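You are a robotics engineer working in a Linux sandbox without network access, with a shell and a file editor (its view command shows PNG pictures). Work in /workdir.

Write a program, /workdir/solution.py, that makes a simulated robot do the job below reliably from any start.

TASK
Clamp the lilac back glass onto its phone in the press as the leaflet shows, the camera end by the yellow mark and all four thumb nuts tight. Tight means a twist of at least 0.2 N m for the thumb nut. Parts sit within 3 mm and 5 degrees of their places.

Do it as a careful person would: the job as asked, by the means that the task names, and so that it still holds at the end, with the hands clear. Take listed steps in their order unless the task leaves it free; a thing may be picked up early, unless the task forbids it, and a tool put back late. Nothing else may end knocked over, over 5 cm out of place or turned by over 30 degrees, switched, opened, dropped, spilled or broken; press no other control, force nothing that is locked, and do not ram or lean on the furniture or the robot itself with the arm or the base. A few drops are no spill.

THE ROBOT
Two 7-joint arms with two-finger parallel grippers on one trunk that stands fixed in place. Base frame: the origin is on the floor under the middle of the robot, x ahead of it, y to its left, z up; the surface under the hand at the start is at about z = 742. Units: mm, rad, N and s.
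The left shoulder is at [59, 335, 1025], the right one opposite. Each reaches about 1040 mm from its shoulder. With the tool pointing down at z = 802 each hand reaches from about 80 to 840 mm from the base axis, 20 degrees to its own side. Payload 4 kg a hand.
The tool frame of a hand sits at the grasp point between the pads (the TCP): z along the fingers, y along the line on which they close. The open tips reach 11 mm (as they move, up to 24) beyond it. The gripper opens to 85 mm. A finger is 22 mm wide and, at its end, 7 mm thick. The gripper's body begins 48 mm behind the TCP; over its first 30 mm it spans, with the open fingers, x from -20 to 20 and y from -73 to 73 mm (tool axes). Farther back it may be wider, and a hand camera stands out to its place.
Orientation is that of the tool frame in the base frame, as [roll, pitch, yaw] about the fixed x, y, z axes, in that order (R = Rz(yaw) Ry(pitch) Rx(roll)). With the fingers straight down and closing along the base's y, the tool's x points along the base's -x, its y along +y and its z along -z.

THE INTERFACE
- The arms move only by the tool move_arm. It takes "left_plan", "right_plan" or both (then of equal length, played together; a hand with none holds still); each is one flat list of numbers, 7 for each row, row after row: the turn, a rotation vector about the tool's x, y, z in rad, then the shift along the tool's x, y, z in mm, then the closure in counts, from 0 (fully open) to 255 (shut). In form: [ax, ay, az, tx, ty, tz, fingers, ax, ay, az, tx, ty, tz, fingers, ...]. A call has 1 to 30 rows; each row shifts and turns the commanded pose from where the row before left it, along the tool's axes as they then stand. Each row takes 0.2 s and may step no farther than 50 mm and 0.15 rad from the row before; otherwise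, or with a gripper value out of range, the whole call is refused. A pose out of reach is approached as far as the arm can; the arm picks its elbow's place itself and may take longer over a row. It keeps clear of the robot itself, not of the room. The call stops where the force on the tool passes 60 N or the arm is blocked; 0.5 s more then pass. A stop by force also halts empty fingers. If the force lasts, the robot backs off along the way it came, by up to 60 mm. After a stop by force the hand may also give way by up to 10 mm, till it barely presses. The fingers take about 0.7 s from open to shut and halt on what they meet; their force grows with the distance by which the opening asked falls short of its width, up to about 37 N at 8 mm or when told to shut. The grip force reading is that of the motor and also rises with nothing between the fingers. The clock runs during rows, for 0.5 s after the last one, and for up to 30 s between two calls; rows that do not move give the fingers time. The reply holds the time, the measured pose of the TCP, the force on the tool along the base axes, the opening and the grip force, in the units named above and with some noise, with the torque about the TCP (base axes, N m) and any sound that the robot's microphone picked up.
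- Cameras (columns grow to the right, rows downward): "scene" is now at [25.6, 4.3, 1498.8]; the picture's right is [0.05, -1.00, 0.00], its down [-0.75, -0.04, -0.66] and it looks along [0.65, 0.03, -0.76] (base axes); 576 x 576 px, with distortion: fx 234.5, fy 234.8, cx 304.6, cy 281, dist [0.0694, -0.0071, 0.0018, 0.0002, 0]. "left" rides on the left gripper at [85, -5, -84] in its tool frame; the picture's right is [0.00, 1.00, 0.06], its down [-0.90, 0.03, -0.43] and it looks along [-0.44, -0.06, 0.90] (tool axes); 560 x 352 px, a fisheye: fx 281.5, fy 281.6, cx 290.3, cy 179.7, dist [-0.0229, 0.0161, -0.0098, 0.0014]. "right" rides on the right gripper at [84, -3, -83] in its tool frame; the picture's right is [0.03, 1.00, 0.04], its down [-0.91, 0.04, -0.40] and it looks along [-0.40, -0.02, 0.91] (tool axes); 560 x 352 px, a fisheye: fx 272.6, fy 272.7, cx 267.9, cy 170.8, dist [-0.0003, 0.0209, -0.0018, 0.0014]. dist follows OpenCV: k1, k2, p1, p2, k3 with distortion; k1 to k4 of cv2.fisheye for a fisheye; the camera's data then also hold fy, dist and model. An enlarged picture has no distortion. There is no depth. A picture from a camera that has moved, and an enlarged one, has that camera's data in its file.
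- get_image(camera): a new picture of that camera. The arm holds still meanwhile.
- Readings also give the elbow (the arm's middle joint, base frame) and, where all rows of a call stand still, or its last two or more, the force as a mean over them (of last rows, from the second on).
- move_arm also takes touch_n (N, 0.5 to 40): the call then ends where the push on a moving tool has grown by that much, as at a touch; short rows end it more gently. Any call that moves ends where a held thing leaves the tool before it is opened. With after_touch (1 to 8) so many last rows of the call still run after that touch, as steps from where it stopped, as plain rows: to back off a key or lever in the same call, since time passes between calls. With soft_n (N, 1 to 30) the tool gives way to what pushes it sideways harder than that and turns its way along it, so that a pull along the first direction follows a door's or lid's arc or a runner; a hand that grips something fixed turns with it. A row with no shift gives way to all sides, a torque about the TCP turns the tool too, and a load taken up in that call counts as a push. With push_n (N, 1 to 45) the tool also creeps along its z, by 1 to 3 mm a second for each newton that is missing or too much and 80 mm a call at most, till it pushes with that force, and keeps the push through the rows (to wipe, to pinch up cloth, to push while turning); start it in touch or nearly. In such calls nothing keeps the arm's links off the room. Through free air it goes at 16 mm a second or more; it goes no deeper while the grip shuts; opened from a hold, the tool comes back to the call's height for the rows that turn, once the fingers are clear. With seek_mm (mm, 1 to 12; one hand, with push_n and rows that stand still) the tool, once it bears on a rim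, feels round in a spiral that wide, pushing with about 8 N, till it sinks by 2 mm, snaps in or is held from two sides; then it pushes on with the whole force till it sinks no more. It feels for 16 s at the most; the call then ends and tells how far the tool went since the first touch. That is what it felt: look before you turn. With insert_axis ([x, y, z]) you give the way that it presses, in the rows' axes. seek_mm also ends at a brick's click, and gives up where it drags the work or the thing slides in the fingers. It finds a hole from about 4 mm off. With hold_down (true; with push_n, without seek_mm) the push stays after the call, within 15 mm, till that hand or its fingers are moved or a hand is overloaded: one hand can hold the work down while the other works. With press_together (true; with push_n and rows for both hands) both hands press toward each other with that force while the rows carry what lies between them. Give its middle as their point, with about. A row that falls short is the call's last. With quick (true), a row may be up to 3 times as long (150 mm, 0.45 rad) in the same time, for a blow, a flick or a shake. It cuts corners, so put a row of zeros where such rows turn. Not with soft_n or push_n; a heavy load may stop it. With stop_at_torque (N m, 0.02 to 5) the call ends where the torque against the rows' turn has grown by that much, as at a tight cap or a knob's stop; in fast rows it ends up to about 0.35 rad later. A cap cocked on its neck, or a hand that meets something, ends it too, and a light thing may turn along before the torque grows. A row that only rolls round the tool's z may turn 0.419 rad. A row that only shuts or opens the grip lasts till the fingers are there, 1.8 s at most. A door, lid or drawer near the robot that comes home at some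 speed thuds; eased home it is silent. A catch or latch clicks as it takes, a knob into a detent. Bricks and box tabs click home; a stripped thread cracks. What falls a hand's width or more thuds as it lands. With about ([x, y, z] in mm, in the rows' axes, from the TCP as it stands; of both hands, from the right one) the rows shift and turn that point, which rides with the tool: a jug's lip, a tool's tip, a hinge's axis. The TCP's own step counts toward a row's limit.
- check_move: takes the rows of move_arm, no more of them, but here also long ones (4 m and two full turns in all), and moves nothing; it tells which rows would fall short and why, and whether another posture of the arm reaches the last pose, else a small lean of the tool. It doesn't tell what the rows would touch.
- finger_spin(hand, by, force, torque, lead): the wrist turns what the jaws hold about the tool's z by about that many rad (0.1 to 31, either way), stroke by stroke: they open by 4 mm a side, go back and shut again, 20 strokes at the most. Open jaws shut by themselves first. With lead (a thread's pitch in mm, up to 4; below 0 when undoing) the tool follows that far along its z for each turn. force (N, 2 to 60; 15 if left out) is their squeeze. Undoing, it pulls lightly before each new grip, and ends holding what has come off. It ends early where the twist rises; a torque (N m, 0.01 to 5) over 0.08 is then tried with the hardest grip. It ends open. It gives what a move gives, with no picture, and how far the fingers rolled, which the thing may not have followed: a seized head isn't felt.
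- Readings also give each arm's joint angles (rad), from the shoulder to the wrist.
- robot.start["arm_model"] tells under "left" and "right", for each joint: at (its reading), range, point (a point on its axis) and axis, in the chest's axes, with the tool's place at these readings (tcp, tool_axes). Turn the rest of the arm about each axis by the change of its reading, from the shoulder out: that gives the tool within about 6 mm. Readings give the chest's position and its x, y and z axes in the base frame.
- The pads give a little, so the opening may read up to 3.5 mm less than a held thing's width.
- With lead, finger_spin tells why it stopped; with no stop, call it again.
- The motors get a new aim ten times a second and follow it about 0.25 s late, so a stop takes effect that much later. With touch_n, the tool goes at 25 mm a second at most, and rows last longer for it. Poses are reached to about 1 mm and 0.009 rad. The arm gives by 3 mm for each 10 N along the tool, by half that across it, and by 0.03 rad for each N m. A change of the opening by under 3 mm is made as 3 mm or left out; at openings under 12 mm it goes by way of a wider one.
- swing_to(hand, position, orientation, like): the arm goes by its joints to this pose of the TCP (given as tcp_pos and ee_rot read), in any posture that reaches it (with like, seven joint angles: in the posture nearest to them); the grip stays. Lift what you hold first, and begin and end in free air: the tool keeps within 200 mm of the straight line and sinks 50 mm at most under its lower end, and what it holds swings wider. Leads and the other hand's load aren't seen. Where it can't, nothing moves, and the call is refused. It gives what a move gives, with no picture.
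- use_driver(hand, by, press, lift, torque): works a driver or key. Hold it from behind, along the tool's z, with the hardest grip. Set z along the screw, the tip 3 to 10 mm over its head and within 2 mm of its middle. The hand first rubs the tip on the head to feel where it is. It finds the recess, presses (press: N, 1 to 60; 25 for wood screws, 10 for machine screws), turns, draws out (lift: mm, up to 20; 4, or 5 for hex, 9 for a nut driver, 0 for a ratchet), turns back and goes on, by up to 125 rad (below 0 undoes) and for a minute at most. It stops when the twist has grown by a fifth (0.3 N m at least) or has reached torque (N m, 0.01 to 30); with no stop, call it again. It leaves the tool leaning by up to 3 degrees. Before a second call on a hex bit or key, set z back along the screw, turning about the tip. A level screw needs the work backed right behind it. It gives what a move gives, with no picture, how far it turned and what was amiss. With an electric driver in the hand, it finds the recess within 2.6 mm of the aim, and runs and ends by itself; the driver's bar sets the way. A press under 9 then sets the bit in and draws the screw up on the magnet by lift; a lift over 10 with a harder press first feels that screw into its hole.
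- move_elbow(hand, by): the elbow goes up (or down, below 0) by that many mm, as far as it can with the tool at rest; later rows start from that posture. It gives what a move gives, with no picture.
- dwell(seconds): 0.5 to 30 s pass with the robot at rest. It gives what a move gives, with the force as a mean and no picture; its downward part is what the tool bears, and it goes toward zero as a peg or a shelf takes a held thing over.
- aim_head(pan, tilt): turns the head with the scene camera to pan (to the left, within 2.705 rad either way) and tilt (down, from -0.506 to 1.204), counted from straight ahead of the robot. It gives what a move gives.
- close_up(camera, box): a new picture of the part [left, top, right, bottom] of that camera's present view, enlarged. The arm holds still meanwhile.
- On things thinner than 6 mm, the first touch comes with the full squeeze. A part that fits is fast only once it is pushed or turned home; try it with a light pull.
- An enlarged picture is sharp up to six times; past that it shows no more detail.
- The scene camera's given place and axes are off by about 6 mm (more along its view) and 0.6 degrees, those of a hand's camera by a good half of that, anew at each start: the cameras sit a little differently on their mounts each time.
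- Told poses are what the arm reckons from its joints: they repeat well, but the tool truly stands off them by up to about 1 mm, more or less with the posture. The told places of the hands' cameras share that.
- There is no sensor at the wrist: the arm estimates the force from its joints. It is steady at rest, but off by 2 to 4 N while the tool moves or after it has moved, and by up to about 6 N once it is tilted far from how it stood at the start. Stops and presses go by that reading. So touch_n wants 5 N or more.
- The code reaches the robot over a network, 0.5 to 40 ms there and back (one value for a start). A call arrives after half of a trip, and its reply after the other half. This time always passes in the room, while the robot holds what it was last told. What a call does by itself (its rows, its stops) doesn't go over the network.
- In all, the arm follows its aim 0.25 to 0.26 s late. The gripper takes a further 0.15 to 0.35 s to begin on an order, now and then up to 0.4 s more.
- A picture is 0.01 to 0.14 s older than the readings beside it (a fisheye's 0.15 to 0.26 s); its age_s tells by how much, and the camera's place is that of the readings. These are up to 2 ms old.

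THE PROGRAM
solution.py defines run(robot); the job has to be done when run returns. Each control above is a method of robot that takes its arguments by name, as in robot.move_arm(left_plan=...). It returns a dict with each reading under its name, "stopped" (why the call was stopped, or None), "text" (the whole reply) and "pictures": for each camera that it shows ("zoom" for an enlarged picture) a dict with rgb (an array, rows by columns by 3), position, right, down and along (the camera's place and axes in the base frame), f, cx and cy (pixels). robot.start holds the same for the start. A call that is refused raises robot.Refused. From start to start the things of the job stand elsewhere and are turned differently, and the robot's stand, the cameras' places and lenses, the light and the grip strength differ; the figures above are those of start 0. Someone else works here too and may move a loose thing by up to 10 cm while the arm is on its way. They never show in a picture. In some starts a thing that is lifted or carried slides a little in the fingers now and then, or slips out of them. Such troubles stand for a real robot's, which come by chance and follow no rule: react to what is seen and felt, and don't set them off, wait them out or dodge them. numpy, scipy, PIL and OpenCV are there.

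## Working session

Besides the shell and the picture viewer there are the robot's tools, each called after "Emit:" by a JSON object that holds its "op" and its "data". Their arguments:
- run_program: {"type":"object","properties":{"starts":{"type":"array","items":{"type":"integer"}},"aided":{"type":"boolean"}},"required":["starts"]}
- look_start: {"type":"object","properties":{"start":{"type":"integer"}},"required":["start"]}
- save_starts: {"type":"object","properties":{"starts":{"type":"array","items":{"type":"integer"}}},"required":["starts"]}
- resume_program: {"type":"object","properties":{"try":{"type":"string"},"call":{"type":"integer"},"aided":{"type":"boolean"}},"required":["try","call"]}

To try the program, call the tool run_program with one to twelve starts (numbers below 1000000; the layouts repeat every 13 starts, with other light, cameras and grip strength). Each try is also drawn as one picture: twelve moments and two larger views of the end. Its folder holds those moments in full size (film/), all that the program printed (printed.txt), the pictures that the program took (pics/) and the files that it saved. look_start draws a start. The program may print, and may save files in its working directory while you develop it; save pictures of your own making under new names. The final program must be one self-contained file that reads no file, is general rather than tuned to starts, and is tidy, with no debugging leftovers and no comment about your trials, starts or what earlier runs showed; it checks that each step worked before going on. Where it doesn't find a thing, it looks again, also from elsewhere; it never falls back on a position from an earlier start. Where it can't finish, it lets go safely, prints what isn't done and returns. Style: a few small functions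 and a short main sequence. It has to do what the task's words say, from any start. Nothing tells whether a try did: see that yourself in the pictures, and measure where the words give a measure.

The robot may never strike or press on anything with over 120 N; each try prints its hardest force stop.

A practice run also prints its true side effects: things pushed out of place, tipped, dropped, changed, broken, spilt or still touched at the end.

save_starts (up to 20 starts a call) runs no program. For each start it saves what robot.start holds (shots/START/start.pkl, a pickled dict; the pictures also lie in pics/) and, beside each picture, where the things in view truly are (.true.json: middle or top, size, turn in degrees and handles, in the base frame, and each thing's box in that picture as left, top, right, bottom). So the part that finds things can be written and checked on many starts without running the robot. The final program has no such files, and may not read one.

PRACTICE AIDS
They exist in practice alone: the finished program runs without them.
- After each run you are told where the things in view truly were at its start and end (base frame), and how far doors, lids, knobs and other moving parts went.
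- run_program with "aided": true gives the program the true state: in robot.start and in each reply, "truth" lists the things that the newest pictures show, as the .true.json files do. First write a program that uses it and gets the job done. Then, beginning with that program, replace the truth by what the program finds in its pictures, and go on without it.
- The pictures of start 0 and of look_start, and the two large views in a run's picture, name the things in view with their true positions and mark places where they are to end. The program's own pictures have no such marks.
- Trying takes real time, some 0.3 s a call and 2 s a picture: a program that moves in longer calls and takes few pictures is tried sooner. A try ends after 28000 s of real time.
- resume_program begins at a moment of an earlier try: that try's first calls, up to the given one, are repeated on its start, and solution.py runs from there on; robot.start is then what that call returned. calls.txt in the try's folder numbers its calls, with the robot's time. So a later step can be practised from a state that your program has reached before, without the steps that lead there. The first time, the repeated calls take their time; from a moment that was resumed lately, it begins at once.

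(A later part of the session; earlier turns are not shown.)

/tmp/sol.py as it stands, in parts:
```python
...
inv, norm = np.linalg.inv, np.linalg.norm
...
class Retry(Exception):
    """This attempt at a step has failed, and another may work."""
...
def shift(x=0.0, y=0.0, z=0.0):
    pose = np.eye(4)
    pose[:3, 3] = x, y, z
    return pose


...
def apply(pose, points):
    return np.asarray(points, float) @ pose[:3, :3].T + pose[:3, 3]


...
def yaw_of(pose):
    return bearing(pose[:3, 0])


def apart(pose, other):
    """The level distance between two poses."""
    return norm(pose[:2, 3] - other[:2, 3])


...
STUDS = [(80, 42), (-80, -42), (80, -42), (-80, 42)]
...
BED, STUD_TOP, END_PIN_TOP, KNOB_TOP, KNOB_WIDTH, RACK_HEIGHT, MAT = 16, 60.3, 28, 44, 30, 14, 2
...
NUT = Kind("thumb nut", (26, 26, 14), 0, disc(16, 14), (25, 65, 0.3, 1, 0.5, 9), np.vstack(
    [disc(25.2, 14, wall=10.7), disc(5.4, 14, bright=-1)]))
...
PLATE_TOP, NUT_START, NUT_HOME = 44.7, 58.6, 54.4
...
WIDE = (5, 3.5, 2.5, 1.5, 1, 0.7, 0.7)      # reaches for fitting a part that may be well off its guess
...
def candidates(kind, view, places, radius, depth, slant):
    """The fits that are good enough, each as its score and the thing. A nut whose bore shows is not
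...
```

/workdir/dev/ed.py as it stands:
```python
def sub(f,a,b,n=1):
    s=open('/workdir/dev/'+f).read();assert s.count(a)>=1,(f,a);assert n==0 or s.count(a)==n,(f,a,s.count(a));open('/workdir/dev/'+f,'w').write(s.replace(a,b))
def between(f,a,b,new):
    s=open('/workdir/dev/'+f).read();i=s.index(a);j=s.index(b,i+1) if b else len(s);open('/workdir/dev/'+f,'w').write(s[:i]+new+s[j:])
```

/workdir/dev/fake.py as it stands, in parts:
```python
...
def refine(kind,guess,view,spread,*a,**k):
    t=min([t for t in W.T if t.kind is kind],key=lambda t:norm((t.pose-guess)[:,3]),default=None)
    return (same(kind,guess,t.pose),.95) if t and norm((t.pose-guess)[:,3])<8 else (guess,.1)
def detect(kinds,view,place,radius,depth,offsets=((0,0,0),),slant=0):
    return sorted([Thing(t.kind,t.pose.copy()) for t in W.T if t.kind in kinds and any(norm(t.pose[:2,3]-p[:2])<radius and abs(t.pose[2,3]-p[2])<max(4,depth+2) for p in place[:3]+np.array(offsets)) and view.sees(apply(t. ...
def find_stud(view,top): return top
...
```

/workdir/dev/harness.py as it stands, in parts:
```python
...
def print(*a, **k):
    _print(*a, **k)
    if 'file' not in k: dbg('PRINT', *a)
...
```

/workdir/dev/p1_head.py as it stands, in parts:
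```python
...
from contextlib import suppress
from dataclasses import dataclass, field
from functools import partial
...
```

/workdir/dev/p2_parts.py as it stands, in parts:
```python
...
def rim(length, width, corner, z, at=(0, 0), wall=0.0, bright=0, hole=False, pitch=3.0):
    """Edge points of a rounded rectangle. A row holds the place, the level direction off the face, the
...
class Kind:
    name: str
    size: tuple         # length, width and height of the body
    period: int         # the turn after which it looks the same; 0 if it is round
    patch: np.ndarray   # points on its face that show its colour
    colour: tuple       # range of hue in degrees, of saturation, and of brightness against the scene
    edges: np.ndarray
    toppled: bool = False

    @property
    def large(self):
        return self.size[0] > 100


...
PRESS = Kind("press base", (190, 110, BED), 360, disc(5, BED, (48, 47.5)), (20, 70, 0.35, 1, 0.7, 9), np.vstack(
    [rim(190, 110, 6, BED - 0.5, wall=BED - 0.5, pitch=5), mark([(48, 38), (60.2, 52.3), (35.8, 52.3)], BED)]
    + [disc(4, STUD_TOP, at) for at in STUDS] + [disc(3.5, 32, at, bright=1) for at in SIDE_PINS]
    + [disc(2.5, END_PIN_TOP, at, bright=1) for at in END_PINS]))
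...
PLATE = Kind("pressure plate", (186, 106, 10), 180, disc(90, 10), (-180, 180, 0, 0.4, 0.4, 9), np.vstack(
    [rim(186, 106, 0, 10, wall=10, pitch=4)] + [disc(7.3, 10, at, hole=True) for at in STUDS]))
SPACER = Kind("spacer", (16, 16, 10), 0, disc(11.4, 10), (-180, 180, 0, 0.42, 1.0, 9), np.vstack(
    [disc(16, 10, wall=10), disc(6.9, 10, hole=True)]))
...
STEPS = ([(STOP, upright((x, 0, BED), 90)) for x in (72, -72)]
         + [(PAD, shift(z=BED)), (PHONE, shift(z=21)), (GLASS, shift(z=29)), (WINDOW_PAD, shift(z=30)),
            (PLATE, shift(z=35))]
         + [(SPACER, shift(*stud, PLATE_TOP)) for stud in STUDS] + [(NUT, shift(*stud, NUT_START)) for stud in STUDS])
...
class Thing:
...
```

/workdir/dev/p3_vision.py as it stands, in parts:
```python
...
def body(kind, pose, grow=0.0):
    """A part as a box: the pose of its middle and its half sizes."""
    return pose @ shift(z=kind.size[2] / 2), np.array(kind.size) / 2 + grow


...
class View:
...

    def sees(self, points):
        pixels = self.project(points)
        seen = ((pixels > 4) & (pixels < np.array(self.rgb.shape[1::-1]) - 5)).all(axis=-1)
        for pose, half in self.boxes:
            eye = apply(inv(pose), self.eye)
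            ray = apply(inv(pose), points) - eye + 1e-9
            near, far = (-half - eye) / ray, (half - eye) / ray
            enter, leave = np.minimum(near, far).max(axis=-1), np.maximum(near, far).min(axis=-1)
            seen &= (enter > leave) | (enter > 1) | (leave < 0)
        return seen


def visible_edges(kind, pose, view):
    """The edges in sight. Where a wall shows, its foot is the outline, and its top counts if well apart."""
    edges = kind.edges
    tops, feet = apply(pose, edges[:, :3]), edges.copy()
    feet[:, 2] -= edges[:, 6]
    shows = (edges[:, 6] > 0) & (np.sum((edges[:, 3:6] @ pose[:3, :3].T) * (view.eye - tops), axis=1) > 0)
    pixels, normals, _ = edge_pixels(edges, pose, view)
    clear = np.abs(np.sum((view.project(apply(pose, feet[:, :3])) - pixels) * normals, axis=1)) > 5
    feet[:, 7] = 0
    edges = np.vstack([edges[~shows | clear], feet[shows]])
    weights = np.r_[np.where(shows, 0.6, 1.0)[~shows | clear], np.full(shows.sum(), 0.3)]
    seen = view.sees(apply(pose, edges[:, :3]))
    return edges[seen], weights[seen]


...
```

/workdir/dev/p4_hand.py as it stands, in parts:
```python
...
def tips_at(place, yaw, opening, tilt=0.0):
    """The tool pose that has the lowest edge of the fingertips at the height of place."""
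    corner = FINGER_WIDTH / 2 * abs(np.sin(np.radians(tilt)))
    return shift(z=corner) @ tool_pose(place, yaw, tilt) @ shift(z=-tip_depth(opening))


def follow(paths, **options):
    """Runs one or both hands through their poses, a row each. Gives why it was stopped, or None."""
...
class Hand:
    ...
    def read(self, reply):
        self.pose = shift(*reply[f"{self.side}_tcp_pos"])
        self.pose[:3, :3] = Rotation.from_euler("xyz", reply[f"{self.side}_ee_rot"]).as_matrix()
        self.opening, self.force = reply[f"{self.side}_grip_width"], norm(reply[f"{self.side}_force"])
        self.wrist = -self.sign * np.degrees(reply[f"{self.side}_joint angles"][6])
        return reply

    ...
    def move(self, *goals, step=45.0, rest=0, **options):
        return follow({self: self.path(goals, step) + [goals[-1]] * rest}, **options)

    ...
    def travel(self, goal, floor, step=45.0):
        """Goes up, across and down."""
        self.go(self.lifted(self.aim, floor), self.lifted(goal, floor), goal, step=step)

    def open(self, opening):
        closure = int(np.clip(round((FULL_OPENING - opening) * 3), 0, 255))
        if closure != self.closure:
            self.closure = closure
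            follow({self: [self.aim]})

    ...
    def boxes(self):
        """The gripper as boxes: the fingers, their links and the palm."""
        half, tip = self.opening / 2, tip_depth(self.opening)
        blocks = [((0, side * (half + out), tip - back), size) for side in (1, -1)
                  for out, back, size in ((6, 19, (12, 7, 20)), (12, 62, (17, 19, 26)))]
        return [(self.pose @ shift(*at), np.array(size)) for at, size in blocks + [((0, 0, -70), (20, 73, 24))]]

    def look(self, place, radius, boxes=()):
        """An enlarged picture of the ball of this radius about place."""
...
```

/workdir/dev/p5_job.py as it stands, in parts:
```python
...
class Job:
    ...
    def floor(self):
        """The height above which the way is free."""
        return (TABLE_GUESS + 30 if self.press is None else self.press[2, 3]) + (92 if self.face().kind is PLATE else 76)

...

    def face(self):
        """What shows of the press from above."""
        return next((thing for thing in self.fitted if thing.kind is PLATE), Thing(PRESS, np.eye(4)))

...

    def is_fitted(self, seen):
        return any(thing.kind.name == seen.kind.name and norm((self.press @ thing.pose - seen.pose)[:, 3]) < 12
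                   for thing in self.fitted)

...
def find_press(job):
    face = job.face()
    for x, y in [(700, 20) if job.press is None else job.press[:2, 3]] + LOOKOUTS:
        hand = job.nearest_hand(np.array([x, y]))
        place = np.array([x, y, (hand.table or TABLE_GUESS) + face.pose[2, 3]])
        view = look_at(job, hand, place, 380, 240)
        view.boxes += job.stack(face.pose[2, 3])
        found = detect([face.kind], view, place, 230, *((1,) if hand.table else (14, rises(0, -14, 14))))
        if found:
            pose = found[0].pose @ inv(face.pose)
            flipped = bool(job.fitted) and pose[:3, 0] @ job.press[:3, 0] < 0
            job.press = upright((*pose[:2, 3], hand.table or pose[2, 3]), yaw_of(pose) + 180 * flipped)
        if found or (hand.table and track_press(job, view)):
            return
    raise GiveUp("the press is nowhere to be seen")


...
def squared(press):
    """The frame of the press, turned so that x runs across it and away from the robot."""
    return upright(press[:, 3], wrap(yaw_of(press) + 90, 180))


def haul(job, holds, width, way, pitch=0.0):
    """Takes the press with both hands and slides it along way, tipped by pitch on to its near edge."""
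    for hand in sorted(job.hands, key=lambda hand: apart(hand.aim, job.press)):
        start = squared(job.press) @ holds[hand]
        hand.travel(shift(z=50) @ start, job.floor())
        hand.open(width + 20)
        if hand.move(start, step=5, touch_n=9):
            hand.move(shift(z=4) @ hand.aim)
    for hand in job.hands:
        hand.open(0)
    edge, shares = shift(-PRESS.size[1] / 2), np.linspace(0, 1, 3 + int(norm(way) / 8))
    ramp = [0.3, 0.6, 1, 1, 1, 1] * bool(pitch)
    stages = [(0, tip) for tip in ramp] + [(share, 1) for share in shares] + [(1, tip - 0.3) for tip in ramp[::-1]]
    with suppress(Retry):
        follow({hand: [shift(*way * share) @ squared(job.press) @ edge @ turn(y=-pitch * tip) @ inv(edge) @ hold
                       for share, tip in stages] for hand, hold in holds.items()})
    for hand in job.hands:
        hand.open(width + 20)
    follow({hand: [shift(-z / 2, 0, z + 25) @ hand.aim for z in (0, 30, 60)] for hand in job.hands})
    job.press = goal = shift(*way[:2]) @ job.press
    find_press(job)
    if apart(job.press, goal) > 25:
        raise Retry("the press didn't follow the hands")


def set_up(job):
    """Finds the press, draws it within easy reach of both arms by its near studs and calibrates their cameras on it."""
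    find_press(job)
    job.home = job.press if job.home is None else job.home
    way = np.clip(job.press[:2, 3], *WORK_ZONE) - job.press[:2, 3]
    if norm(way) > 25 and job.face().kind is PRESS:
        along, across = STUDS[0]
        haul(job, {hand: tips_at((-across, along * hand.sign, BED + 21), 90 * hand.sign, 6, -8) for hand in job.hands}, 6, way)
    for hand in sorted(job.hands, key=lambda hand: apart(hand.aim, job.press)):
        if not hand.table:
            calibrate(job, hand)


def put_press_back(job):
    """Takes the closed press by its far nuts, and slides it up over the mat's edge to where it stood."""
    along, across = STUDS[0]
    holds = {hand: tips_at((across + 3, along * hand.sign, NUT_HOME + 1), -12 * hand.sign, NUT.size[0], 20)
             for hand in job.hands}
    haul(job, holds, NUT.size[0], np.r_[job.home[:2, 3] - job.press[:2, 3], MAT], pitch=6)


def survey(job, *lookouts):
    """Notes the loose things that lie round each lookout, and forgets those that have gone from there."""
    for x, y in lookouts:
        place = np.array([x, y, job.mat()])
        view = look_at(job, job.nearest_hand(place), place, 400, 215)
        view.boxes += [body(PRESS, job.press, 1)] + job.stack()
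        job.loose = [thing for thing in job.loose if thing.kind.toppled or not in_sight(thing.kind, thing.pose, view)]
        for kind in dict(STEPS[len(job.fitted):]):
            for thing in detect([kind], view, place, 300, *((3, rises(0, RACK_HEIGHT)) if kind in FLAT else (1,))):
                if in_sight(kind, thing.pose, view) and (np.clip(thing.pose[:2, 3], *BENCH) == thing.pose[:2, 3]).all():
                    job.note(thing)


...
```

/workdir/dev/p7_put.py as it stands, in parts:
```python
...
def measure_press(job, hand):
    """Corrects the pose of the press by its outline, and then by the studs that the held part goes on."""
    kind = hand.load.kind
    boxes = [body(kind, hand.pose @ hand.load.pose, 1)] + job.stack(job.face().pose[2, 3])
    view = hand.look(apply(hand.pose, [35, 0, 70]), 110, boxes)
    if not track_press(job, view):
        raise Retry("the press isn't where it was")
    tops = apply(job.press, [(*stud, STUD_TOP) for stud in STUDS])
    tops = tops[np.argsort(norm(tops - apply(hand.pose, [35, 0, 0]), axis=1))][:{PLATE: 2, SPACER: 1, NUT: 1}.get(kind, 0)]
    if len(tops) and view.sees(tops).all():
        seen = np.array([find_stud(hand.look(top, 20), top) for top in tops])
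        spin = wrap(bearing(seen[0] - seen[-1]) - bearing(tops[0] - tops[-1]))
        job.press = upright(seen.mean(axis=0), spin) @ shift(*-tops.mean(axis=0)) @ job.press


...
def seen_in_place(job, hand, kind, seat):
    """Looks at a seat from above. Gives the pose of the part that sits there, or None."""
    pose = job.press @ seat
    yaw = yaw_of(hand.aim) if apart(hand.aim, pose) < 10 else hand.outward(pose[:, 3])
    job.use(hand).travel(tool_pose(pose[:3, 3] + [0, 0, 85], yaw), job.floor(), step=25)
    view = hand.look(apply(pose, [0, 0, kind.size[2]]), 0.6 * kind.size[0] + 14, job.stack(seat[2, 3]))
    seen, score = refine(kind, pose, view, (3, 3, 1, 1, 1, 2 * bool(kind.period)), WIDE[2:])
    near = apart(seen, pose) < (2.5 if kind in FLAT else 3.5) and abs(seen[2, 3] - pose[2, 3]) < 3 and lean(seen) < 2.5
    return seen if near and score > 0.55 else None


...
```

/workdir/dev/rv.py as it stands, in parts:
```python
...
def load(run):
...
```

Emit:
{"op": "resume_program", "data": {"try": "025_start25", "call": 473, "aided": true}}

```text
start 25: the program ran to its end; ended at 1880 s after 276 calls; force stops 0; side effects: none; picture: runs/028_start25/film.png
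truly, at the start (base frame, mm): press base middle [692.0, -21.0, 768.0], turned -118.0 degrees; plain silicone pad middle [831.0, -39.0, 741.0], turned -106.0 degrees; freshly glued phone middle [669.0, 223.0, 757.0], turned 72.0 degrees; lilac back glass middle [767.0, 211.0, 753.0], turned 82.0 degrees; windowed silicone pad middle [870.0, 198.0, 755.0], turned 73.0 degrees; pressure plate middle [826.0, -243.0, 760.0], turned -90.0 degrees; end stop middle [668.0, -198.0, 746.0], turned 106.0 degrees; end stop middle [711.0, -289.0, 746.0], turned -66.0 degrees; nylon spacer middle [748.0, -185.0, 743.0], turned -84.0 degrees; nylon spacer middle [697.0, -257.0, 743.0], turned -102.0 degrees; nylon spacer middle [667.0, 117.0, 743.0], turned -99.0 degrees; nylon spacer middle [596.0, -265.0, 743.0], turned -112.0 degrees; thumb nut middle [615.0, -143.0, 745.0], turned -69.0 degrees; thumb nut middle [645.0, -312.0, 745.0], turned -75.0 degrees; thumb nut middle [749.0, 120.0, 745.0], turned -96.0 degrees; thumb nut middle [629.0, -239.0, 745.0], turned -99.0 degrees
truly, at the end (base frame, mm): press base middle [633.0, -17.0, 768.0], turned -96.0 degrees; pressure plate middle [633.0, -17.0, 793.0], turned -96.0 degrees; end stop middle [625.0, -89.0, 761.0], turned -96.0 degrees; nylon spacer middle [599.0, 66.0, 785.0], turned -37.0 degrees; nylon spacer middle [682.0, 58.0, 787.0], turned -45.0 degrees; nylon spacer middle [665.0, -101.0, 787.0], turned -105.0 degrees; nylon spacer middle [582.0, -93.0, 785.0], turned -92.0 degrees; thumb nut middle [665.0, -101.0, 799.0], turned -17.0 degrees; thumb nut middle [598.0, 67.0, 797.0], turned -42.0 degrees; thumb nut middle [582.0, -92.0, 797.0], turned -40.0 degrees; thumb nut middle [682.0, 58.0, 799.0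], turned -96.0 degrees; ribbed wooden rest middle [771.0, 212.0, 745.0], turned -101.0 degrees; new element middle [654.0, -620.0, 778.0], turned -77.0 degrees; element stand middle [654.0, -620.0, 748.0], turned -77.0 degrees; red scrap tray middle [795.0, -547.0, 752.0], turned -113.0 degrees; leaflet middle [1024.0, -68.0, 869.0], turned -93.0 degrees
putting the press back: the press didn't follow the hands
putting the press back: the press didn't follow the hands
putting the press back: the press didn't follow the hands
", line 736, in find_press
    raise GiveUp("the press is nowhere to be seen")
<run_path>.GiveUp: the press is nowhere to be seen

real 1309
```

```bash
cd /workdir; grep -E "RES|NUTS|PRINT" runs/028_start25/dbg.txt | cut -c1-150 | sed 's/force.: 60//' | head -50; cat dev/lg.sh
```

```text
[9 1193s] RES [-80.  42.] {} 17.45 6  yaw 125 -116.0
[11 1237s] RES [-80.  42.] {} 7.68 4  yaw 44 -116.0
[19 1259s] RES [80. 42.] {'torque': 0.35, '} 2.5 2  yaw -58 -116.0
[21 1264s] RES [80. 42.] {'torque': 0.23, '} 0.63 1  yaw -94 -116.0
[28 1286s] RES [-80. -42.] {'torque': 0.35, '} 2.5 2  yaw -72 -116.0
[30 1292s] RES [-80. -42.] {'torque': 0.23, '} 0.63 1  yaw -108 -116.0
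[38 1314s] RES [ 80. -42.] {'torque': 0.35, '} 2.5 2  yaw -93 -116.0
[40 1320s] RES [ 80. -42.] {'torque': 0.23, '} 0.63 1  yaw -129 -116.0
[47 1341s] RES [-80.  42.] {'torque': 0.35, '} 2.5 2  yaw -99 -116.0
[49 1347s] RES [-80.  42.] {'torque': 0.23, '} 0.63 1  yaw -133 -116.0
[56 1367s] RES [80. 42.] {'torque': 0.35, '} 2.5 2  yaw 123 -116.0
[58 1381s] RES [80. 42.] {'torque': 0.23, '} 0.28 2 the torque asked for yaw 102 -116.0
[65 1402s] RES [-80. -42.] {'torque': 0.35, '} 2.5 2  yaw 110 -116.0
[67 1415s] RES [-80. -42.] {'torque': 0.23, '} 0.04 2 the torque asked for yaw 106 -116.0
[74 1435s] RES [ 80. -42.] {'torque': 0.35, '} 2.5 2  yaw 88 -116.0
[76 1441s] RES [ 80. -42.] {'torque': 0.23, '} 0.63 1  yaw 52 -116.0
[83 1462s] RES [-80.  42.] {'torque': 0.35, '} 2.5 2  yaw 84 -116.0
[85 1476s] RES [-80.  42.] {'torque': 0.23, '} 0.04 2 the torque asked for yaw 68 -116.0
[92 1497s] RES [ 80. -42.] {'torque': 0.35, '} 2.5 2  yaw 29 -116.0
[94 1512s] RES [ 80. -42.] {'torque': 0.23, '} 0.33 2 the torque asked for yaw 29 -116.0
[100 1531s] RES [80. 42.] {'torque': 0.35, '} 2.5 2  yaw 54 -116.0
[102 1544s] RES [80. 42.] {'torque': 0.23, '} 0.02 2 the torque asked for yaw 54 -116.0
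[109 1583s] RES [-80. -42.] {'torque': 0.35, '} 1.55 4 the torque asked for yaw 76 -116.0
[117 1613s] RES [ 80. -42.] {'torque': 0.35, '} 0.73 2 the torque asked for yaw -6 -116.0
[125 1640s] RES [-80.  42.] {'torque': 0.35, '} 0.37 2 the torque asked for yaw 56 -116.0
[129 1643s] NUTS before [500.0, -9.0, 766.0] -116.0 0 [(76, 54.0), (54, 54.0), (56, 54.0), (-6, 54.0)]
[157 1696s] PRINT putting the press back: the press didn't follow the hands
[165 1702s] NUTS before [622.0, -15.0, 768.0] -104.0 1 [(76, 56.0), (55, 53.0), (56, 53.0), (-3, 55.0)]
[193 1752s] PRINT putting the press back: the press didn't follow the hands
[199 1756s] NUTS before [633.0, -17.0, 768.0] -96.0 1 [(76, 56.0), (54, 53.0), (56, 53.0), (-2, 55.0)]
[227 1803s] PRINT putting the press back: the press didn't follow the hands
[234 1809s] NUTS before [633.0, -17.0, 768.0] -96.0 1 [(76, 56.0), (54, 53.0), (56, 53.0), (-2, 55.0)]
[276 1880s] PRINT ", line 736, in find_press
[276 1880s] PRINT real 1309
#!/bin/bash
# lg.sh run from to
awk -F'[][ ]' -v a=${2:-0} -v b=${3:-99999} '$2>=a && $2<=b' /workdir/runs/$1/dbg.txt | grep -v "candidates.*q=0.[0-5]" | sed -E 's/ q \[[^]]*\]//; s/ +/ /g; s/\[ /[/g; s/ \]/]/g; s/stopped in row ([0-9]+) \([a-z]+ hand\):/STOP\1/; s/the force on the tool changed by as much.*/touch/; s/, /,/g; s/ \. move / /; s/\{.touch_n.: ([0-9]+)\}/t\1/' | cut -c1-${4:-190}
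```

View /workdir/runs/028_start25/film.png

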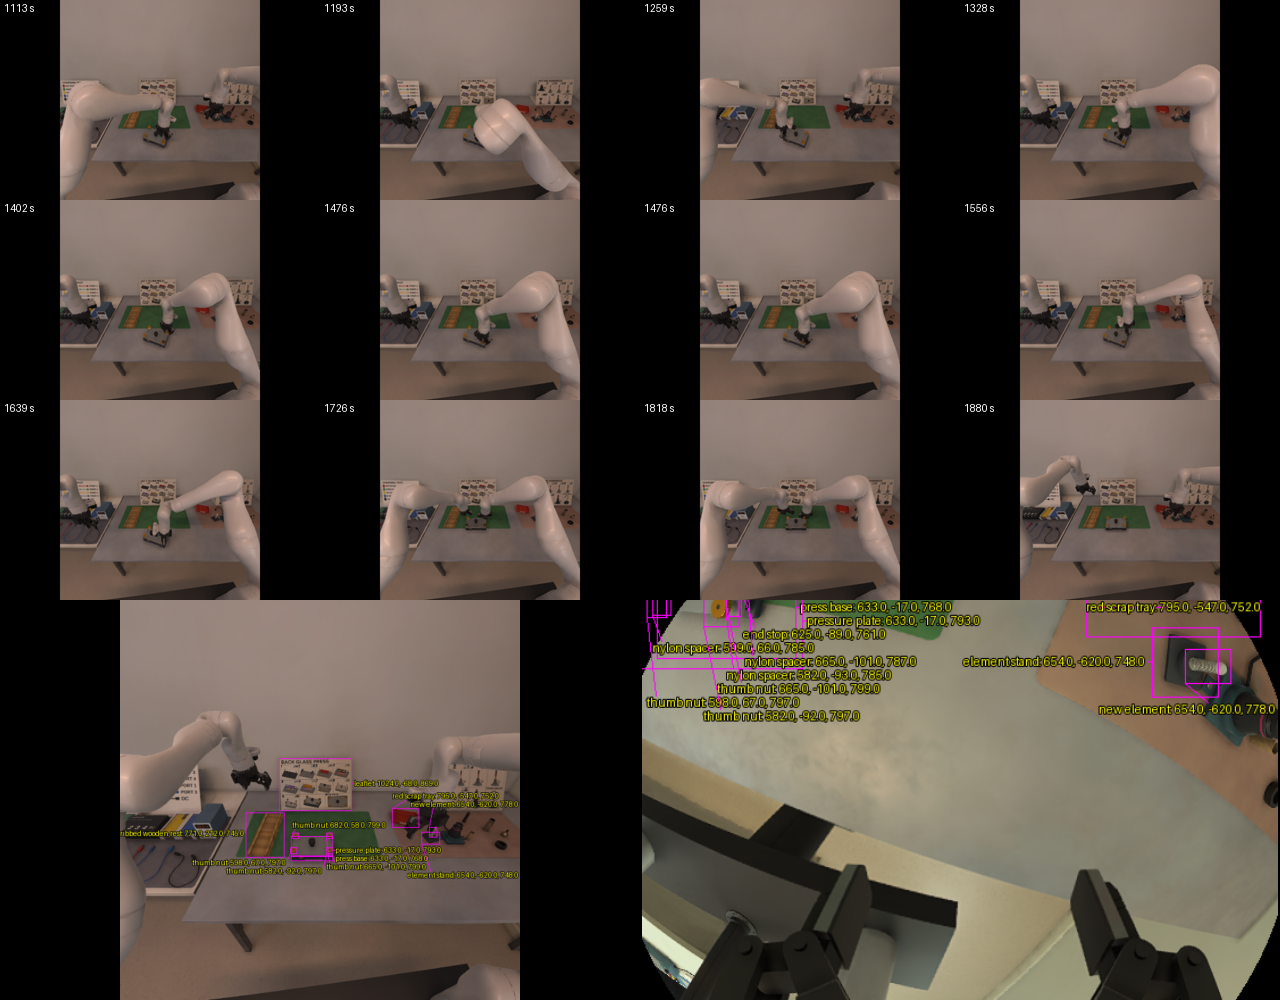

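```bash
cd /workdir; dev/lg.sh 028_start25 130 157 260 | grep -v fit | head -30
```

```text
[130 1646s] r [499.1 -100.2 867.5] [-179.8 -20.1 -14.2] w 85.3 0.1 F [-0.8,-0.2,1.0] Tz 0.15 
[131 1648s] r [499.2 -100.2 867.5] [-179.8 -20.1 -14.2] w 45.2 0.0 F [-0.8,-0.2,1.1] Tz 0.16 
[132 1650s] r [499. -100. 817.7] [-179.8 -20.1 -14.2] w 45.2 0.0 F [-1.0,0.1,1.6] Tz 0.16 t9
[133 1653s] l [570.6 46.1 867.6] [179.9 -19.9 -38.1] w 41.1 0.1 F [-1.5,0.7,-2.0] Tz 0.44 
[134 1654s] l [570.7 46.2 867.6] [179.9 -19.9 -38.1] w 46.0 0.0 F [-1.3,0.7,-2.1] Tz 0.44 
[135 1657s] l [570.2 46.5 815.7] [179.9 -19.8 -38.1] w 46.0 0.1 F [-1.1,0.2,-1.7] Tz 0.19 t9
[136 1658s] l [570.2 47.1 816.7] [-180. -19.8 -38.1] w 26.8 25.8 F [0.1,1.3,-1.6] Tz 0.32 
[137 1660s] r [499.4 -99. 817.8] [-179.7 -20.1 -14.1] w 26.8 25.7 F [-0.1,2.7,0.6] Tz 0.3 
[138 1666s] l [714.5 43.6 827.5] [-178.6 -25.7 -38.8] w 0.0 20.7 F [-0.7,0.9,-1.7] Tz 0.26 STOP28 the held thing left the tool; the commanded pose is now the measured one
[139 1667s] l [714.4 43.6 827.7] [-178.6 -25.7 -38.8] w 45.2 0.0 F [-0.9,0.4,-1.4] Tz 0.35 
[140 1668s] r [639.3 -101.4 825.4] [178.6 -25.2 -13.3] w 46.0 0.0 F [-3.5,0.6,0.6] Tz 0.14 
[141 1670s] l [683.7 43.8 912.6] [-178.6 -25.7 -38.9] w 45.2 0.0 F [0.5,-1.5,-3.7] Tz 0.39 
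[141 1670s] >> find_press
[142 1673s] l [481.4 399.9 990.4] [179.9 0.2 -15.] w 45.2 0.0 F [-1.6,-0.3,-1.8] Tz 0.27 
[143 1675s] r [673. -52.3 1051.2] [179.8 -15. 26.6] w 46.0 0.0 F [-1.8,0.1,0.0] Tz 0.13 
[144 1676s] r [673. -52.3 1051.1] [179.8 -15. 26.6] w 84.8 0.1 F [-1.8,0.1,0.1] Tz 0.11 
[146 1679s] r [479.2 -400.2 991.] [-180. -0.4 15.] w 84.8 0.1 F [-1.8,-0.6,0.2] Tz 0.15 
[147 1682s] l [716.8 299.3 1054.8] [-180. -9.9 -4.] w 45.2 0.1 F [-0.2,0.0,-1.8] Tz 0.32 
[148 1683s] l [715.7 300.4 1054.] [-180. -9.8 -4.] w 45.2 0.0 F [0.2,-0.4,-2.1] Tz 0.31 
[149 1684s] l [715.7 300.4 1054.] [-180. -9.8 -4.] w 85.3 0.0 F [0.1,-0.3,-2.1] Tz 0.31 
[151 1687s] l [697.1 86.1 1050.6] [-179.8 -15. -22.2] w 85.3 0.2 F [-1.8,0.0,-1.1] Tz 0.34 
[153 1691s] l [480.4 399.7 989.2] [-179.9 0. -15.1] w 85.3 0.1 F [-1.0,0.8,-2.3] Tz 0.27 
[154 1693s] r [710.2 -198.5 1051.3] [180. -15.2 13.7] w 84.8 0.0 F [-2.2,-1.1,-0.6] Tz 0.11 
[156 1696s] r [563.1 -176.1 1051.] [-179.9 -0.1 19.9] w 84.8 0.1 F [-1.7,0.3,0.6] Tz 0.18 
[157 1696s] PRINT putting the press back: the press didn't follow the hands
```

```bash
cd /workdir/dev; cat > /tmp/edit.py <<'EOF'
from ed import *
between('p5_job.py','def haul(','def set_up','''def haul(job, holds, width, way, lift=0.0):
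    """Takes the press with both hands and moves it along way, raised by lift."""
    for hand in sorted(job.hands, key=lambda hand: apart(hand.aim, job.press)):
        hand.travel(shift(z=50) @ holds[hand], job.floor())
        hand.open(width + 20)
        if hand.move(holds[hand], step=5, touch_n=9):
            hand.move(shift(z=4) @ hand.aim)
    for hand in job.hands:
        hand.open(0)
    shares, ramp = np.linspace(0, 1, 3 + int(norm(way) / 8)), np.arange(0, lift, 3)
    stages = [(0, z) for z in ramp] + [(share, lift) for share in shares] + [(1, z) for z in ramp[::-1]]
    with suppress(Retry):
        follow({hand: [shift(*way * share, z) @ hold for share, z in stages] for hand, hold in holds.items()})
    for hand in job.hands:
        hand.open(width + 20)
    follow({hand: [shift(-z / 2, 0, z + 25) @ hand.aim for z in (0, 30, 60)] for hand in job.hands})
    job.press = goal = shift(*way) @ job.press
    find_press(job)
    if apart(job.press, goal) > 25:
        raise Retry("the press didn't follow the hands")


''')
sub('p5_job.py','''        haul(job, {hand: tips_at((-across, along * hand.sign, BED + 21), 90 * hand.sign, 6, -8) for hand in job.hands}, 6, way)''',
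'''        haul(job, {hand: squared(job.press) @ tips_at((-across, along * hand.sign, BED + 21), 90 * hand.sign, 6, -8)
                   for hand in job.hands}, 6, way)''')
between('p5_job.py','def put_press_back(','def survey','''def put_press_back(job):
    """Lifts the closed press by two opposite nuts, and carries it over the mat's edge to where it stood."""
    frame, (along, across) = squared(job.press), STUDS[0]
    corner = np.array([np.copysign(across, yaw_of(frame)), along])
    holds = {hand: frame @ shift(3) @ tips_at((*corner * hand.sign, NUT_HOME - 1), -12 * hand.sign, NUT.size[0], 20)
             for hand in job.hands}
    haul(job, holds, NUT.size[0], job.home[:2, 3] - job.press[:2, 3], lift=15)


''')
EOF
PYTHONPATH=. python3 /tmp/edit.py; python3 fake.py 0.015 13; grep CHECKPOINT ../runs/028_start25/dbg.txt; ls ../runs/028_start25; head -3 ../runs/028_start25/calls.txt; tail -2 ../runs/028_start25/calls.txt; ./lg.sh 028_start25 234 276 200 | grep -E "fit|PRINT" | head
```

```text
0:411/4 1:544/10 2:454/5 3:444/4 4:436/4 5:454/5 6:448/5 7:423/4 8:375/2 9:562/11 10:388/3 11:423/4 12:454/6 [11 1237s] CHECKPOINT running the nut down
[125 1640s] CHECKPOINT tightening the nuts
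calls.txt
ck11.pkl
ck125.pkl
dbg.txt
film
film.png
log.pkl
pics
printed.txt
solution.py
1 4.5 s move_arm
2 9.5 s move_arm
3 9.5 s close_up
748 1879.5 s move_arm
749 1879.5 s close_up
[251 1839s] fit#66 track_press pressure plate [697.5 -19.3 770.5 0. 0. 84.2] q=0.12 d [-0.9 -1.8 0. 0. 0. 0.] true [633.0,-17.0] 770.0 -96.0 1
[256 1847s] fit#67 track_press pressure plate [695.3 -17.4 771.3 0. 0. 83.2] q=0.22 d [0.8 0.6 0. 0. 0. -1.] true [633.0,-17.0] 770.0 -96.0 1
[259 1851s] fit#68 track_press pressure plate [696.6 -20.3 771.3 0. 0. 84.3] q=0.10 d [-1.9 -0.9 0. 0. 0. 0.1] true [633.0,-17.0] 770.0 -96.0 1
[262 1857s] fit#69 track_press pressure plate [693.8 -19.8 770.5 0. 0. 84.3] q=0.08 d [-1.7 1.8 0. 0. 0. 0.1] true [633.0,-17.0] 770.0 -96.0 1
[264 1859s] fit#70 track_press pressure plate [695.2 -20.1 770.5 0. 0. 84.4] q=0.07 d [-1.9 0.4 0. 0. 0. 0.2] true [633.0,-17.0] 770.0 -96.0 1
[268 1865s] fit#71 track_press pressure plate [696.5 -17.1 771.3 0. 0. 83.9] q=0.11 d [1.2 -0.5 0. 0. 0. -0.3] true [633.0,-17.0] 770.0 -96.0 1
[271 1870s] fit#72 track_press pressure plate [695.1 -19.6 770.5 0. 0. 85.2] q=0.23 d [-1.4 0.6 0. 0. 0. 1.] true [633.0,-17.0] 770.0 -96.0 1
[273 1873s] fit#73 track_press pressure plate [697.4 -18.3 770.5 0. 0. 84.5] q=0.09 d [0.1 -1.6 0. 0. 0. 0.3] true [633.0,-17.0] 770.0 -96.0 1
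[276 1880s] fit#74 track_press pressure plate [694.5 -18.5 771.3 0. 0. 83.3] q=0.16 d [-0.4 1.3 0. 0. 0. -0.9] true [633.0,-17.0] 770.0 -96.0 1
[276 1880s] PRINT ",line 736,in find_press
```

```bash
cd /workdir/dev; cat rv.py; grep -E "candidates" ../runs/028_start25/dbg.txt | cut -c1-140 | head -20
```

```text
"""offline: load(run) -> views {n:View}, fits"""
import os
exec(open('/workdir/dev/vis.py').read())
KINDS={k.name:k for k in list(globals().values()) if isinstance(k,Kind) and not k.toppled};KINDS.update({k.name+str(k.period):k for k in LIES if k.toppled})
def load(run):
    d=f'/workdir/runs/{run}';log=pickle.load(open(d+'/log.pkl','rb'))
    files=sorted(glob.glob(d+'/pics/*_zoom.png'),key=lambda f:int(os.path.basename(f).split('_')[0]))
    V=[e for e in log if e[0]=='view'];views={}
    import json
    meta=[json.load(open(f[:-4]+'.json')) for f in files]
    files=files[len(files)-len(V):] if len(files)>=len(V) else files
    for f,(_,n,st) in zip(files,V):
        v=View.__new__(View);v.__dict__.update(st);v.rgb=cv2.imread(f)[...,::-1].astype(np.float32);v.file=f;views[n]=v
    return views,[dict(e[2],n=e[1]) for e in log if e[0]=='fit']
def show(run,ns,cols=3,scale=.8,crop=True):
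    views,fits=load(run);ims=[]
    for n in ns:
        F=[f for f in fits if f['n']==n and (f['by']!='detect' or f['q']>.5)]
        if F: views[n].boxes=F[0]['boxes']
        ims.append(draw(views[n],[(KINDS[f['kind']],f['pose']) for f in F],crop))
    mont(ims,'/workdir/view/m.png',cols,scale)
if __name__=='__main__': show(sys.argv[1],[int(a) for a in sys.argv[5:]],int(sys.argv[2]),float(sys.argv[3]),int(sys.argv[4]))
[128 1643s] fit#40 candidates pressure plate [501.6 -10.5 768.3   0.    0.   63.9] q=0.98 d [-2.1  0.9 -2.2  0.   0.  -0.3] true [501.0, -9.
[157 1696s] fit#46 candidates pressure plate [622.3 -15.4 769.    0.    0.   76.6] q=0.68 d [ 2.   0.7 -1.5  0.   0.   0.3] true [622.0, -15
[162 1700s] fit#47 candidates pressure plate [623.1 -16.7 770.    0.    0.   76.5] q=0.82 d [ 0.8  1.9 -0.5  0.   0.   0.2] true [622.0, -15
[164 1702s] fit#48 candidates pressure plate [623.3 -16.8 770.4   0.    0.   76.4] q=0.84 d [-0.  -0.3 -0.   0.   0.  -1.8] true [622.0, -15
[188 1744s] fit#52 candidates pressure plate [631.3 -19.2 764.6   0.    0.   83.8] q=0.57 d [-1.8  1.1 -6.7  0.   0.  -0.5] true [633.0, -17
[193 1752s] fit#54 candidates pressure plate [633.  -18.1 770.1   0.    0.   84.3] q=0.61 d [-0.5 -0.5 -0.4  0.   0.  -2. ] true [633.0, -17
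[196 1755s] fit#55 candidates pressure plate [634.1 -19.1 770.5   0.    0.   84.2] q=1.00 d [-1.1  1.3  0.1  0.   0.  -0.1] true [633.0, -17
[198 1756s] fit#56 candidates pressure plate [634.3 -18.8 770.3   0.    0.   84.2] q=0.99 d [ 0.   2.4 -0.1  0.   0.  -0.1] true [633.0, -17
[227 1803s] fit#62 candidates pressure plate [633.  -18.4 769.9   0.    0.   84.3] q=0.60 d [-0.8 -0.6 -0.6  0.   0.  -2. ] true [633.0, -17
[230 1806s] fit#63 candidates pressure plate [634.4 -19.1 770.2   0.    0.   84.2] q=0.99 d [-0.9  1.1 -0.3  0.   0.  -0.1] true [633.0, -17
[233 1809s] fit#64 candidates pressure plate [634.2 -18.8 770.3   0.    0.   84.2] q=0.99 d [ 0.3  0.2 -0.2  0.   0.  -0.1] true [633.0, -17
[264 1859s] fit#70 candidates pressure plate [632.9 -18.6 769.6   0.    0.   84.3] q=0.58 d [ 1.5 -0.3 -0.9  0.   0.   0. ] true [633.0, -17
```

```bash
cd /workdir/dev; python3 rv.py 028_start25 3 0.8 0 43 54 55
```

```text
(no output)
```

View /workdir/view/m.png

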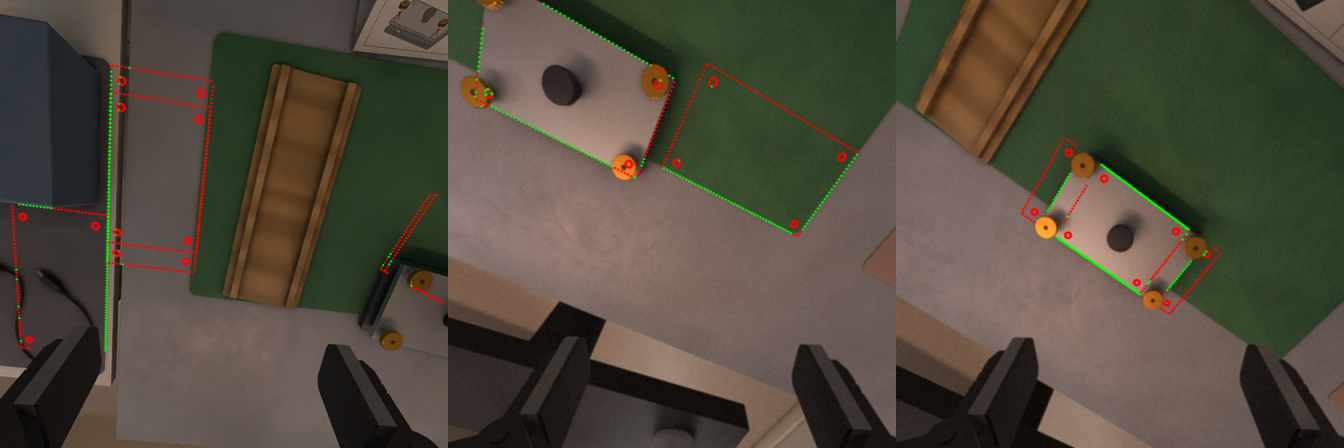

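```bash
cd /workdir/dev; cat > /tmp/t.py <<'EOF'
import sys; sys.argv=['x']; __name__='x'
exec(open('/workdir/dev/rv.py').read())
views,fits=load('028_start25')
for n in (40,42,46,50,54,58,66,70):
    print(n,[(f['by'][:4],f['pose'][:2,3].round().tolist(),round(f['q'],2)) for f in fits if f['n']==n])
EOF
python3 /tmp/t.py | sed 's/np.float64//g'
```

```text
Traceback (most recent call last):
  File "/tmp/t.py", line 2, in <module>
    exec(open('/workdir/dev/rv.py').read())
    ~~~~^^^^^^^^^^^^^^^^^^^^^^^^^^^^^^^^^^^
  File "<string>", line 3, in <module>
  File "<string>", line 3, in <module>
ModuleNotFoundError: No module named 'mont'
```

```bash
cd /workdir/dev; PYTHONPATH=. python3 /tmp/t.py | sed 's/np.float64//g'
```

```text
Traceback (most recent call last):
  File "/tmp/t.py", line 2, in <module>
    exec(open('/workdir/dev/rv.py').read())
    ~~~~^^^^^^^^^^^^^^^^^^^^^^^^^^^^^^^^^^^
  File "<string>", line 3, in <module>
  File "<string>", line 2, in <module>
  File "<string>", line 11, in <module>
ModuleNotFoundError: No module named 'cv2'
```

```bash
cd /workdir/dev; cp /tmp/t.py t7.py; python3 t7.py | sed 's/np.float64//g'
```

```text
40 [('cand', [502.0, -10.0], (0.98)), ('cand', [512.0, 10.0], (0.31)), ('cand', [491.0, -31.0], (0.45))]
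42 [('cand', [623.0, -17.0], (0.42)), ('cand', [616.0, -38.0], (0.32)), ('cand', [625.0, 2.0], (0.45)), ('trac', [696.0, -20.0], (0.1))]
46 [('cand', [622.0, -15.0], (0.68)), ('cand', [637.0, -229.0], (0.33)), ('cand', [615.0, -45.0], (0.36))]
50 [('cand', [634.0, -19.0], (0.43)), ('cand', [634.0, 1.0], (0.42)), ('cand', [630.0, -41.0], (0.34)), ('trac', [694.0, -17.0], (0.09))]
54 [('cand', [633.0, -18.0], (0.61)), ('cand', [637.0, -229.0], (0.34))]
58 [('cand', [636.0, -18.0], (0.35)), ('cand', [634.0, 1.0], (0.43)), ('cand', [630.0, -41.0], (0.36)), ('trac', [696.0, -19.0], (0.11))]
66 [('cand', [636.0, -18.0], (0.34)), ('cand', [635.0, 0.0], (0.4)), ('cand', [630.0, -44.0], (0.32)), ('trac', [698.0, -19.0], (0.12))]
70 [('cand', [633.0, -19.0], (0.58)), ('trac', [695.0, -20.0], (0.07))]
```

```bash
cd /workdir/dev; cat > edit.py <<'EOF'
from ed import *
sub('p2_parts.py','''SPACER = Kind("spacer"''','''LID = replace(PLATE, name="closed press", edges=rim(186, 106, 0, 10, wall=10, pitch=4))     # nuts may hide the holes
SPACER = Kind("spacer"''')
sub('p1_head.py','dataclass, field','dataclass, field, replace')
sub('p5_job.py','''next((thing for thing in self.fitted if thing.kind is PLATE), Thing(PRESS, np.eye(4)))''','''next((Thing(LID, thing.pose) for thing in self.fitted if thing.kind is PLATE), Thing(PRESS, np.eye(4)))''')
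sub('p5_job.py','self.face().kind is PLATE','self.face().kind is LID')
sub('fake.py','if t.kind is kind]','if t.kind is (PLATE if kind is LID else kind)]')
sub('fake.py','for t in W.T if t.kind in kinds and','for t in W.T if (t.kind in kinds or t.kind is PLATE and LID in kinds) and')
EOF
python3 edit.py; cat > t7.py <<'EOF'
import sys; sys.argv=['x']; __name__='x'
exec(open('/workdir/dev/rv.py').read())
views,fits=load('028_start25')
for n in (40,42,46,50,54,58,66,70):
    v=views[n];v.boxes=[f for f in fits if f['n']==n][0]['boxes']
    print(n,[(round(s,2),t.pose[:2,3].round().tolist()) for s,t in candidates(LID,v,np.array([[690,-20,771.]]),230,1,0)],end='; ')
print()
for r in ('025_start20','025_start21','025_start25'):
    views,fits=load(r);D=[]
    for f in fits:
        if f['by']=='track_press' and 'plate' in f['kind']:
            v=views[f['n']];v.boxes=f['boxes'];p,q=refine(LID,f['guess'],v,f['spread'],WIDE[1:]);D.append((round(apart(p,f['pose']),1),round(f['q'],2),round(q,2)))
    print(r,D)
EOF
python3 t7.py | sed 's/np.float64//g; s/[()]//g'
```

```text
40 [0.98, [502.0, -10.0]]; 42 [0.64, [623.0, -17.0]]; 46 [0.83, [622.0, -15.0], 0.87, [630.0, 15.0]]; 50 []; 54 [0.78, [633.0, -18.0], 0.82, [636.0, 12.0]]; 58 [0.6, [634.0, -19.0]]; 66 [0.61, [635.0, -20.0]]; 70 [0.76, [633.0, -18.0], 0.83, [636.0, 13.0]]; 
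025_start20 [0.1, 0.75, 0.83, 0.1, 0.7, 0.73, 0.8, 0.5, 0.9, 0.0, 0.84, 0.84, 0.0, 0.78, 0.78, 0.0, 0.73, 0.73, 0.0, 0.78, 0.92, 0.0, 0.9, 0.9]
025_start21 [0.0, 0.85, 0.94, 0.4, 0.73, 0.79, 0.1, 0.81, 0.92, 0.0, 0.77, 0.74, 0.0, 0.86, 0.86, 0.0, 0.8, 0.8, 0.0, 0.96, 0.96, 0.0, 0.78, 0.78]
025_start25 [0.1, 0.84, 0.88, 0.2, 0.9, 0.94, 0.1, 0.73, 0.88, 0.0, 0.92, 0.96, 0.0, 0.92, 0.92, 0.0, 0.97, 0.97, 0.0, 0.88, 0.88, 0.0, 0.77, 0.77]
```

```bash
cd /workdir/dev; cat > edit.py <<'EOF'
from ed import *
between('p2_parts.py','LID = ','SPACER = ','')
sub('p2_parts.py','''    toppled: bool = False
''','''    toppled: bool = False
    cover: tuple = ()   # boxes that sit on it and hide some of its edges
''')
between('p5_job.py','    def face(self):','    def is_fitted','''    def closed(self):
        return any(thing.kind is PLATE for thing in self.fitted)

    def face(self):
        """What shows of the press from above: the base or the plate, under the things that sit on it."""
        kind, pose = (PLATE, dict(STEPS)[PLATE]) if self.closed() else (PRESS, np.eye(4))
        return Thing(replace(kind, cover=self.stack(inv(pose), pose[2, 3])), pose)

    def stack(self, press, above=0.0):
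        """The things in a press at this pose that sit above this height in it, as boxes."""
        return [body(thing.kind, press @ thing.pose, 0.5) for thing in self.fitted if thing.pose[2, 3] > above]

''')
sub('p5_job.py','self.face().kind is LID','self.closed()')
sub('p5_job.py','job.face().kind is PRESS','not job.closed()')
sub('p5_job.py','''        view.boxes += job.stack(face.pose[2, 3])\n''','')
sub('p5_job.py','job.stack()','job.stack(job.press)')
sub('p7_put.py','''    boxes = [body(kind, hand.pose @ hand.load.pose, 1)] + job.stack(job.face().pose[2, 3])
    view = hand.look(apply(hand.pose, [35, 0, 70]), 110, boxes)''','''    view = hand.look(apply(hand.pose, [35, 0, 70]), 110, [body(kind, hand.pose @ hand.load.pose, 1)])''')
sub('p7_put.py','job.stack(seat[2, 3])','job.stack(job.press, seat[2, 3])')
sub('p3_vision.py','def sees(self, points):','def sees(self, points, boxes=()):')
sub('p3_vision.py','for pose, half in self.boxes:','for pose, half in (*self.boxes, *boxes):')
sub('p3_vision.py','''    seen = view.sees(apply(pose, edges[:, :3]))\n''','''    seen = view.sees(apply(pose, edges[:, :3]), [(pose @ middle, half) for middle, half in kind.cover])\n''')
sub('fake.py','if t.kind is (PLATE if kind is LID else kind)]','if t.kind.edges is kind.edges]')
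sub('fake.py','(t.kind in kinds or t.kind is PLATE and LID in kinds)','any(t.kind.edges is k.edges for k in kinds)')
EOF
python3 edit.py; cat > t7.py <<'EOF'
import sys; sys.argv=['x']; __name__='x'
exec(open('/workdir/dev/rv.py').read())
views,fits=load('028_start25')
K=replace(PLATE,cover=[body(k,shift(z=-35)@s,.5) for k,s in STEPS[7:]])
for n in (40,42,46,50,54,58,66,70):
    v=views[n];v.boxes=v.boxes[:5]
    print(n,[(round(s,2),t.pose[:2,3].round().tolist()) for s,t in candidates(K,v,np.array([[690,-20,771.]]),230,1,0)],end='; ')
EOF
python3 t7.py | sed 's/np.float64//g; s/[()]//g'; python3 fake.py 0.015 13; python3 rv.py 028_start25 2 1 0 42 50
```

```text
40 [0.97, [502.0, -10.0], 0.62, [512.0, 10.0], 0.63, [489.0, -36.0]]; 42 [0.82, [624.0, -17.0], 0.63, [626.0, 4.0]]; 46 [0.96, [622.0, -15.0], 0.63, [615.0, -45.0]]; 50 [0.84, [634.0, -19.0]]; 54 [0.93, [633.0, -18.0]]; 58 [0.84, [634.0, -19.0]]; 66 [0.84, [635.0, -20.0]]; 70 [0.95, [633.0, -18.0]]; 0:411/4 1:544/10 2:454/5 3:444/4 4:436/4 5:454/5 6:448/5 7:423/4 8:375/2 9:562/11 10:388/3 11:423/4 12:454/6 
```

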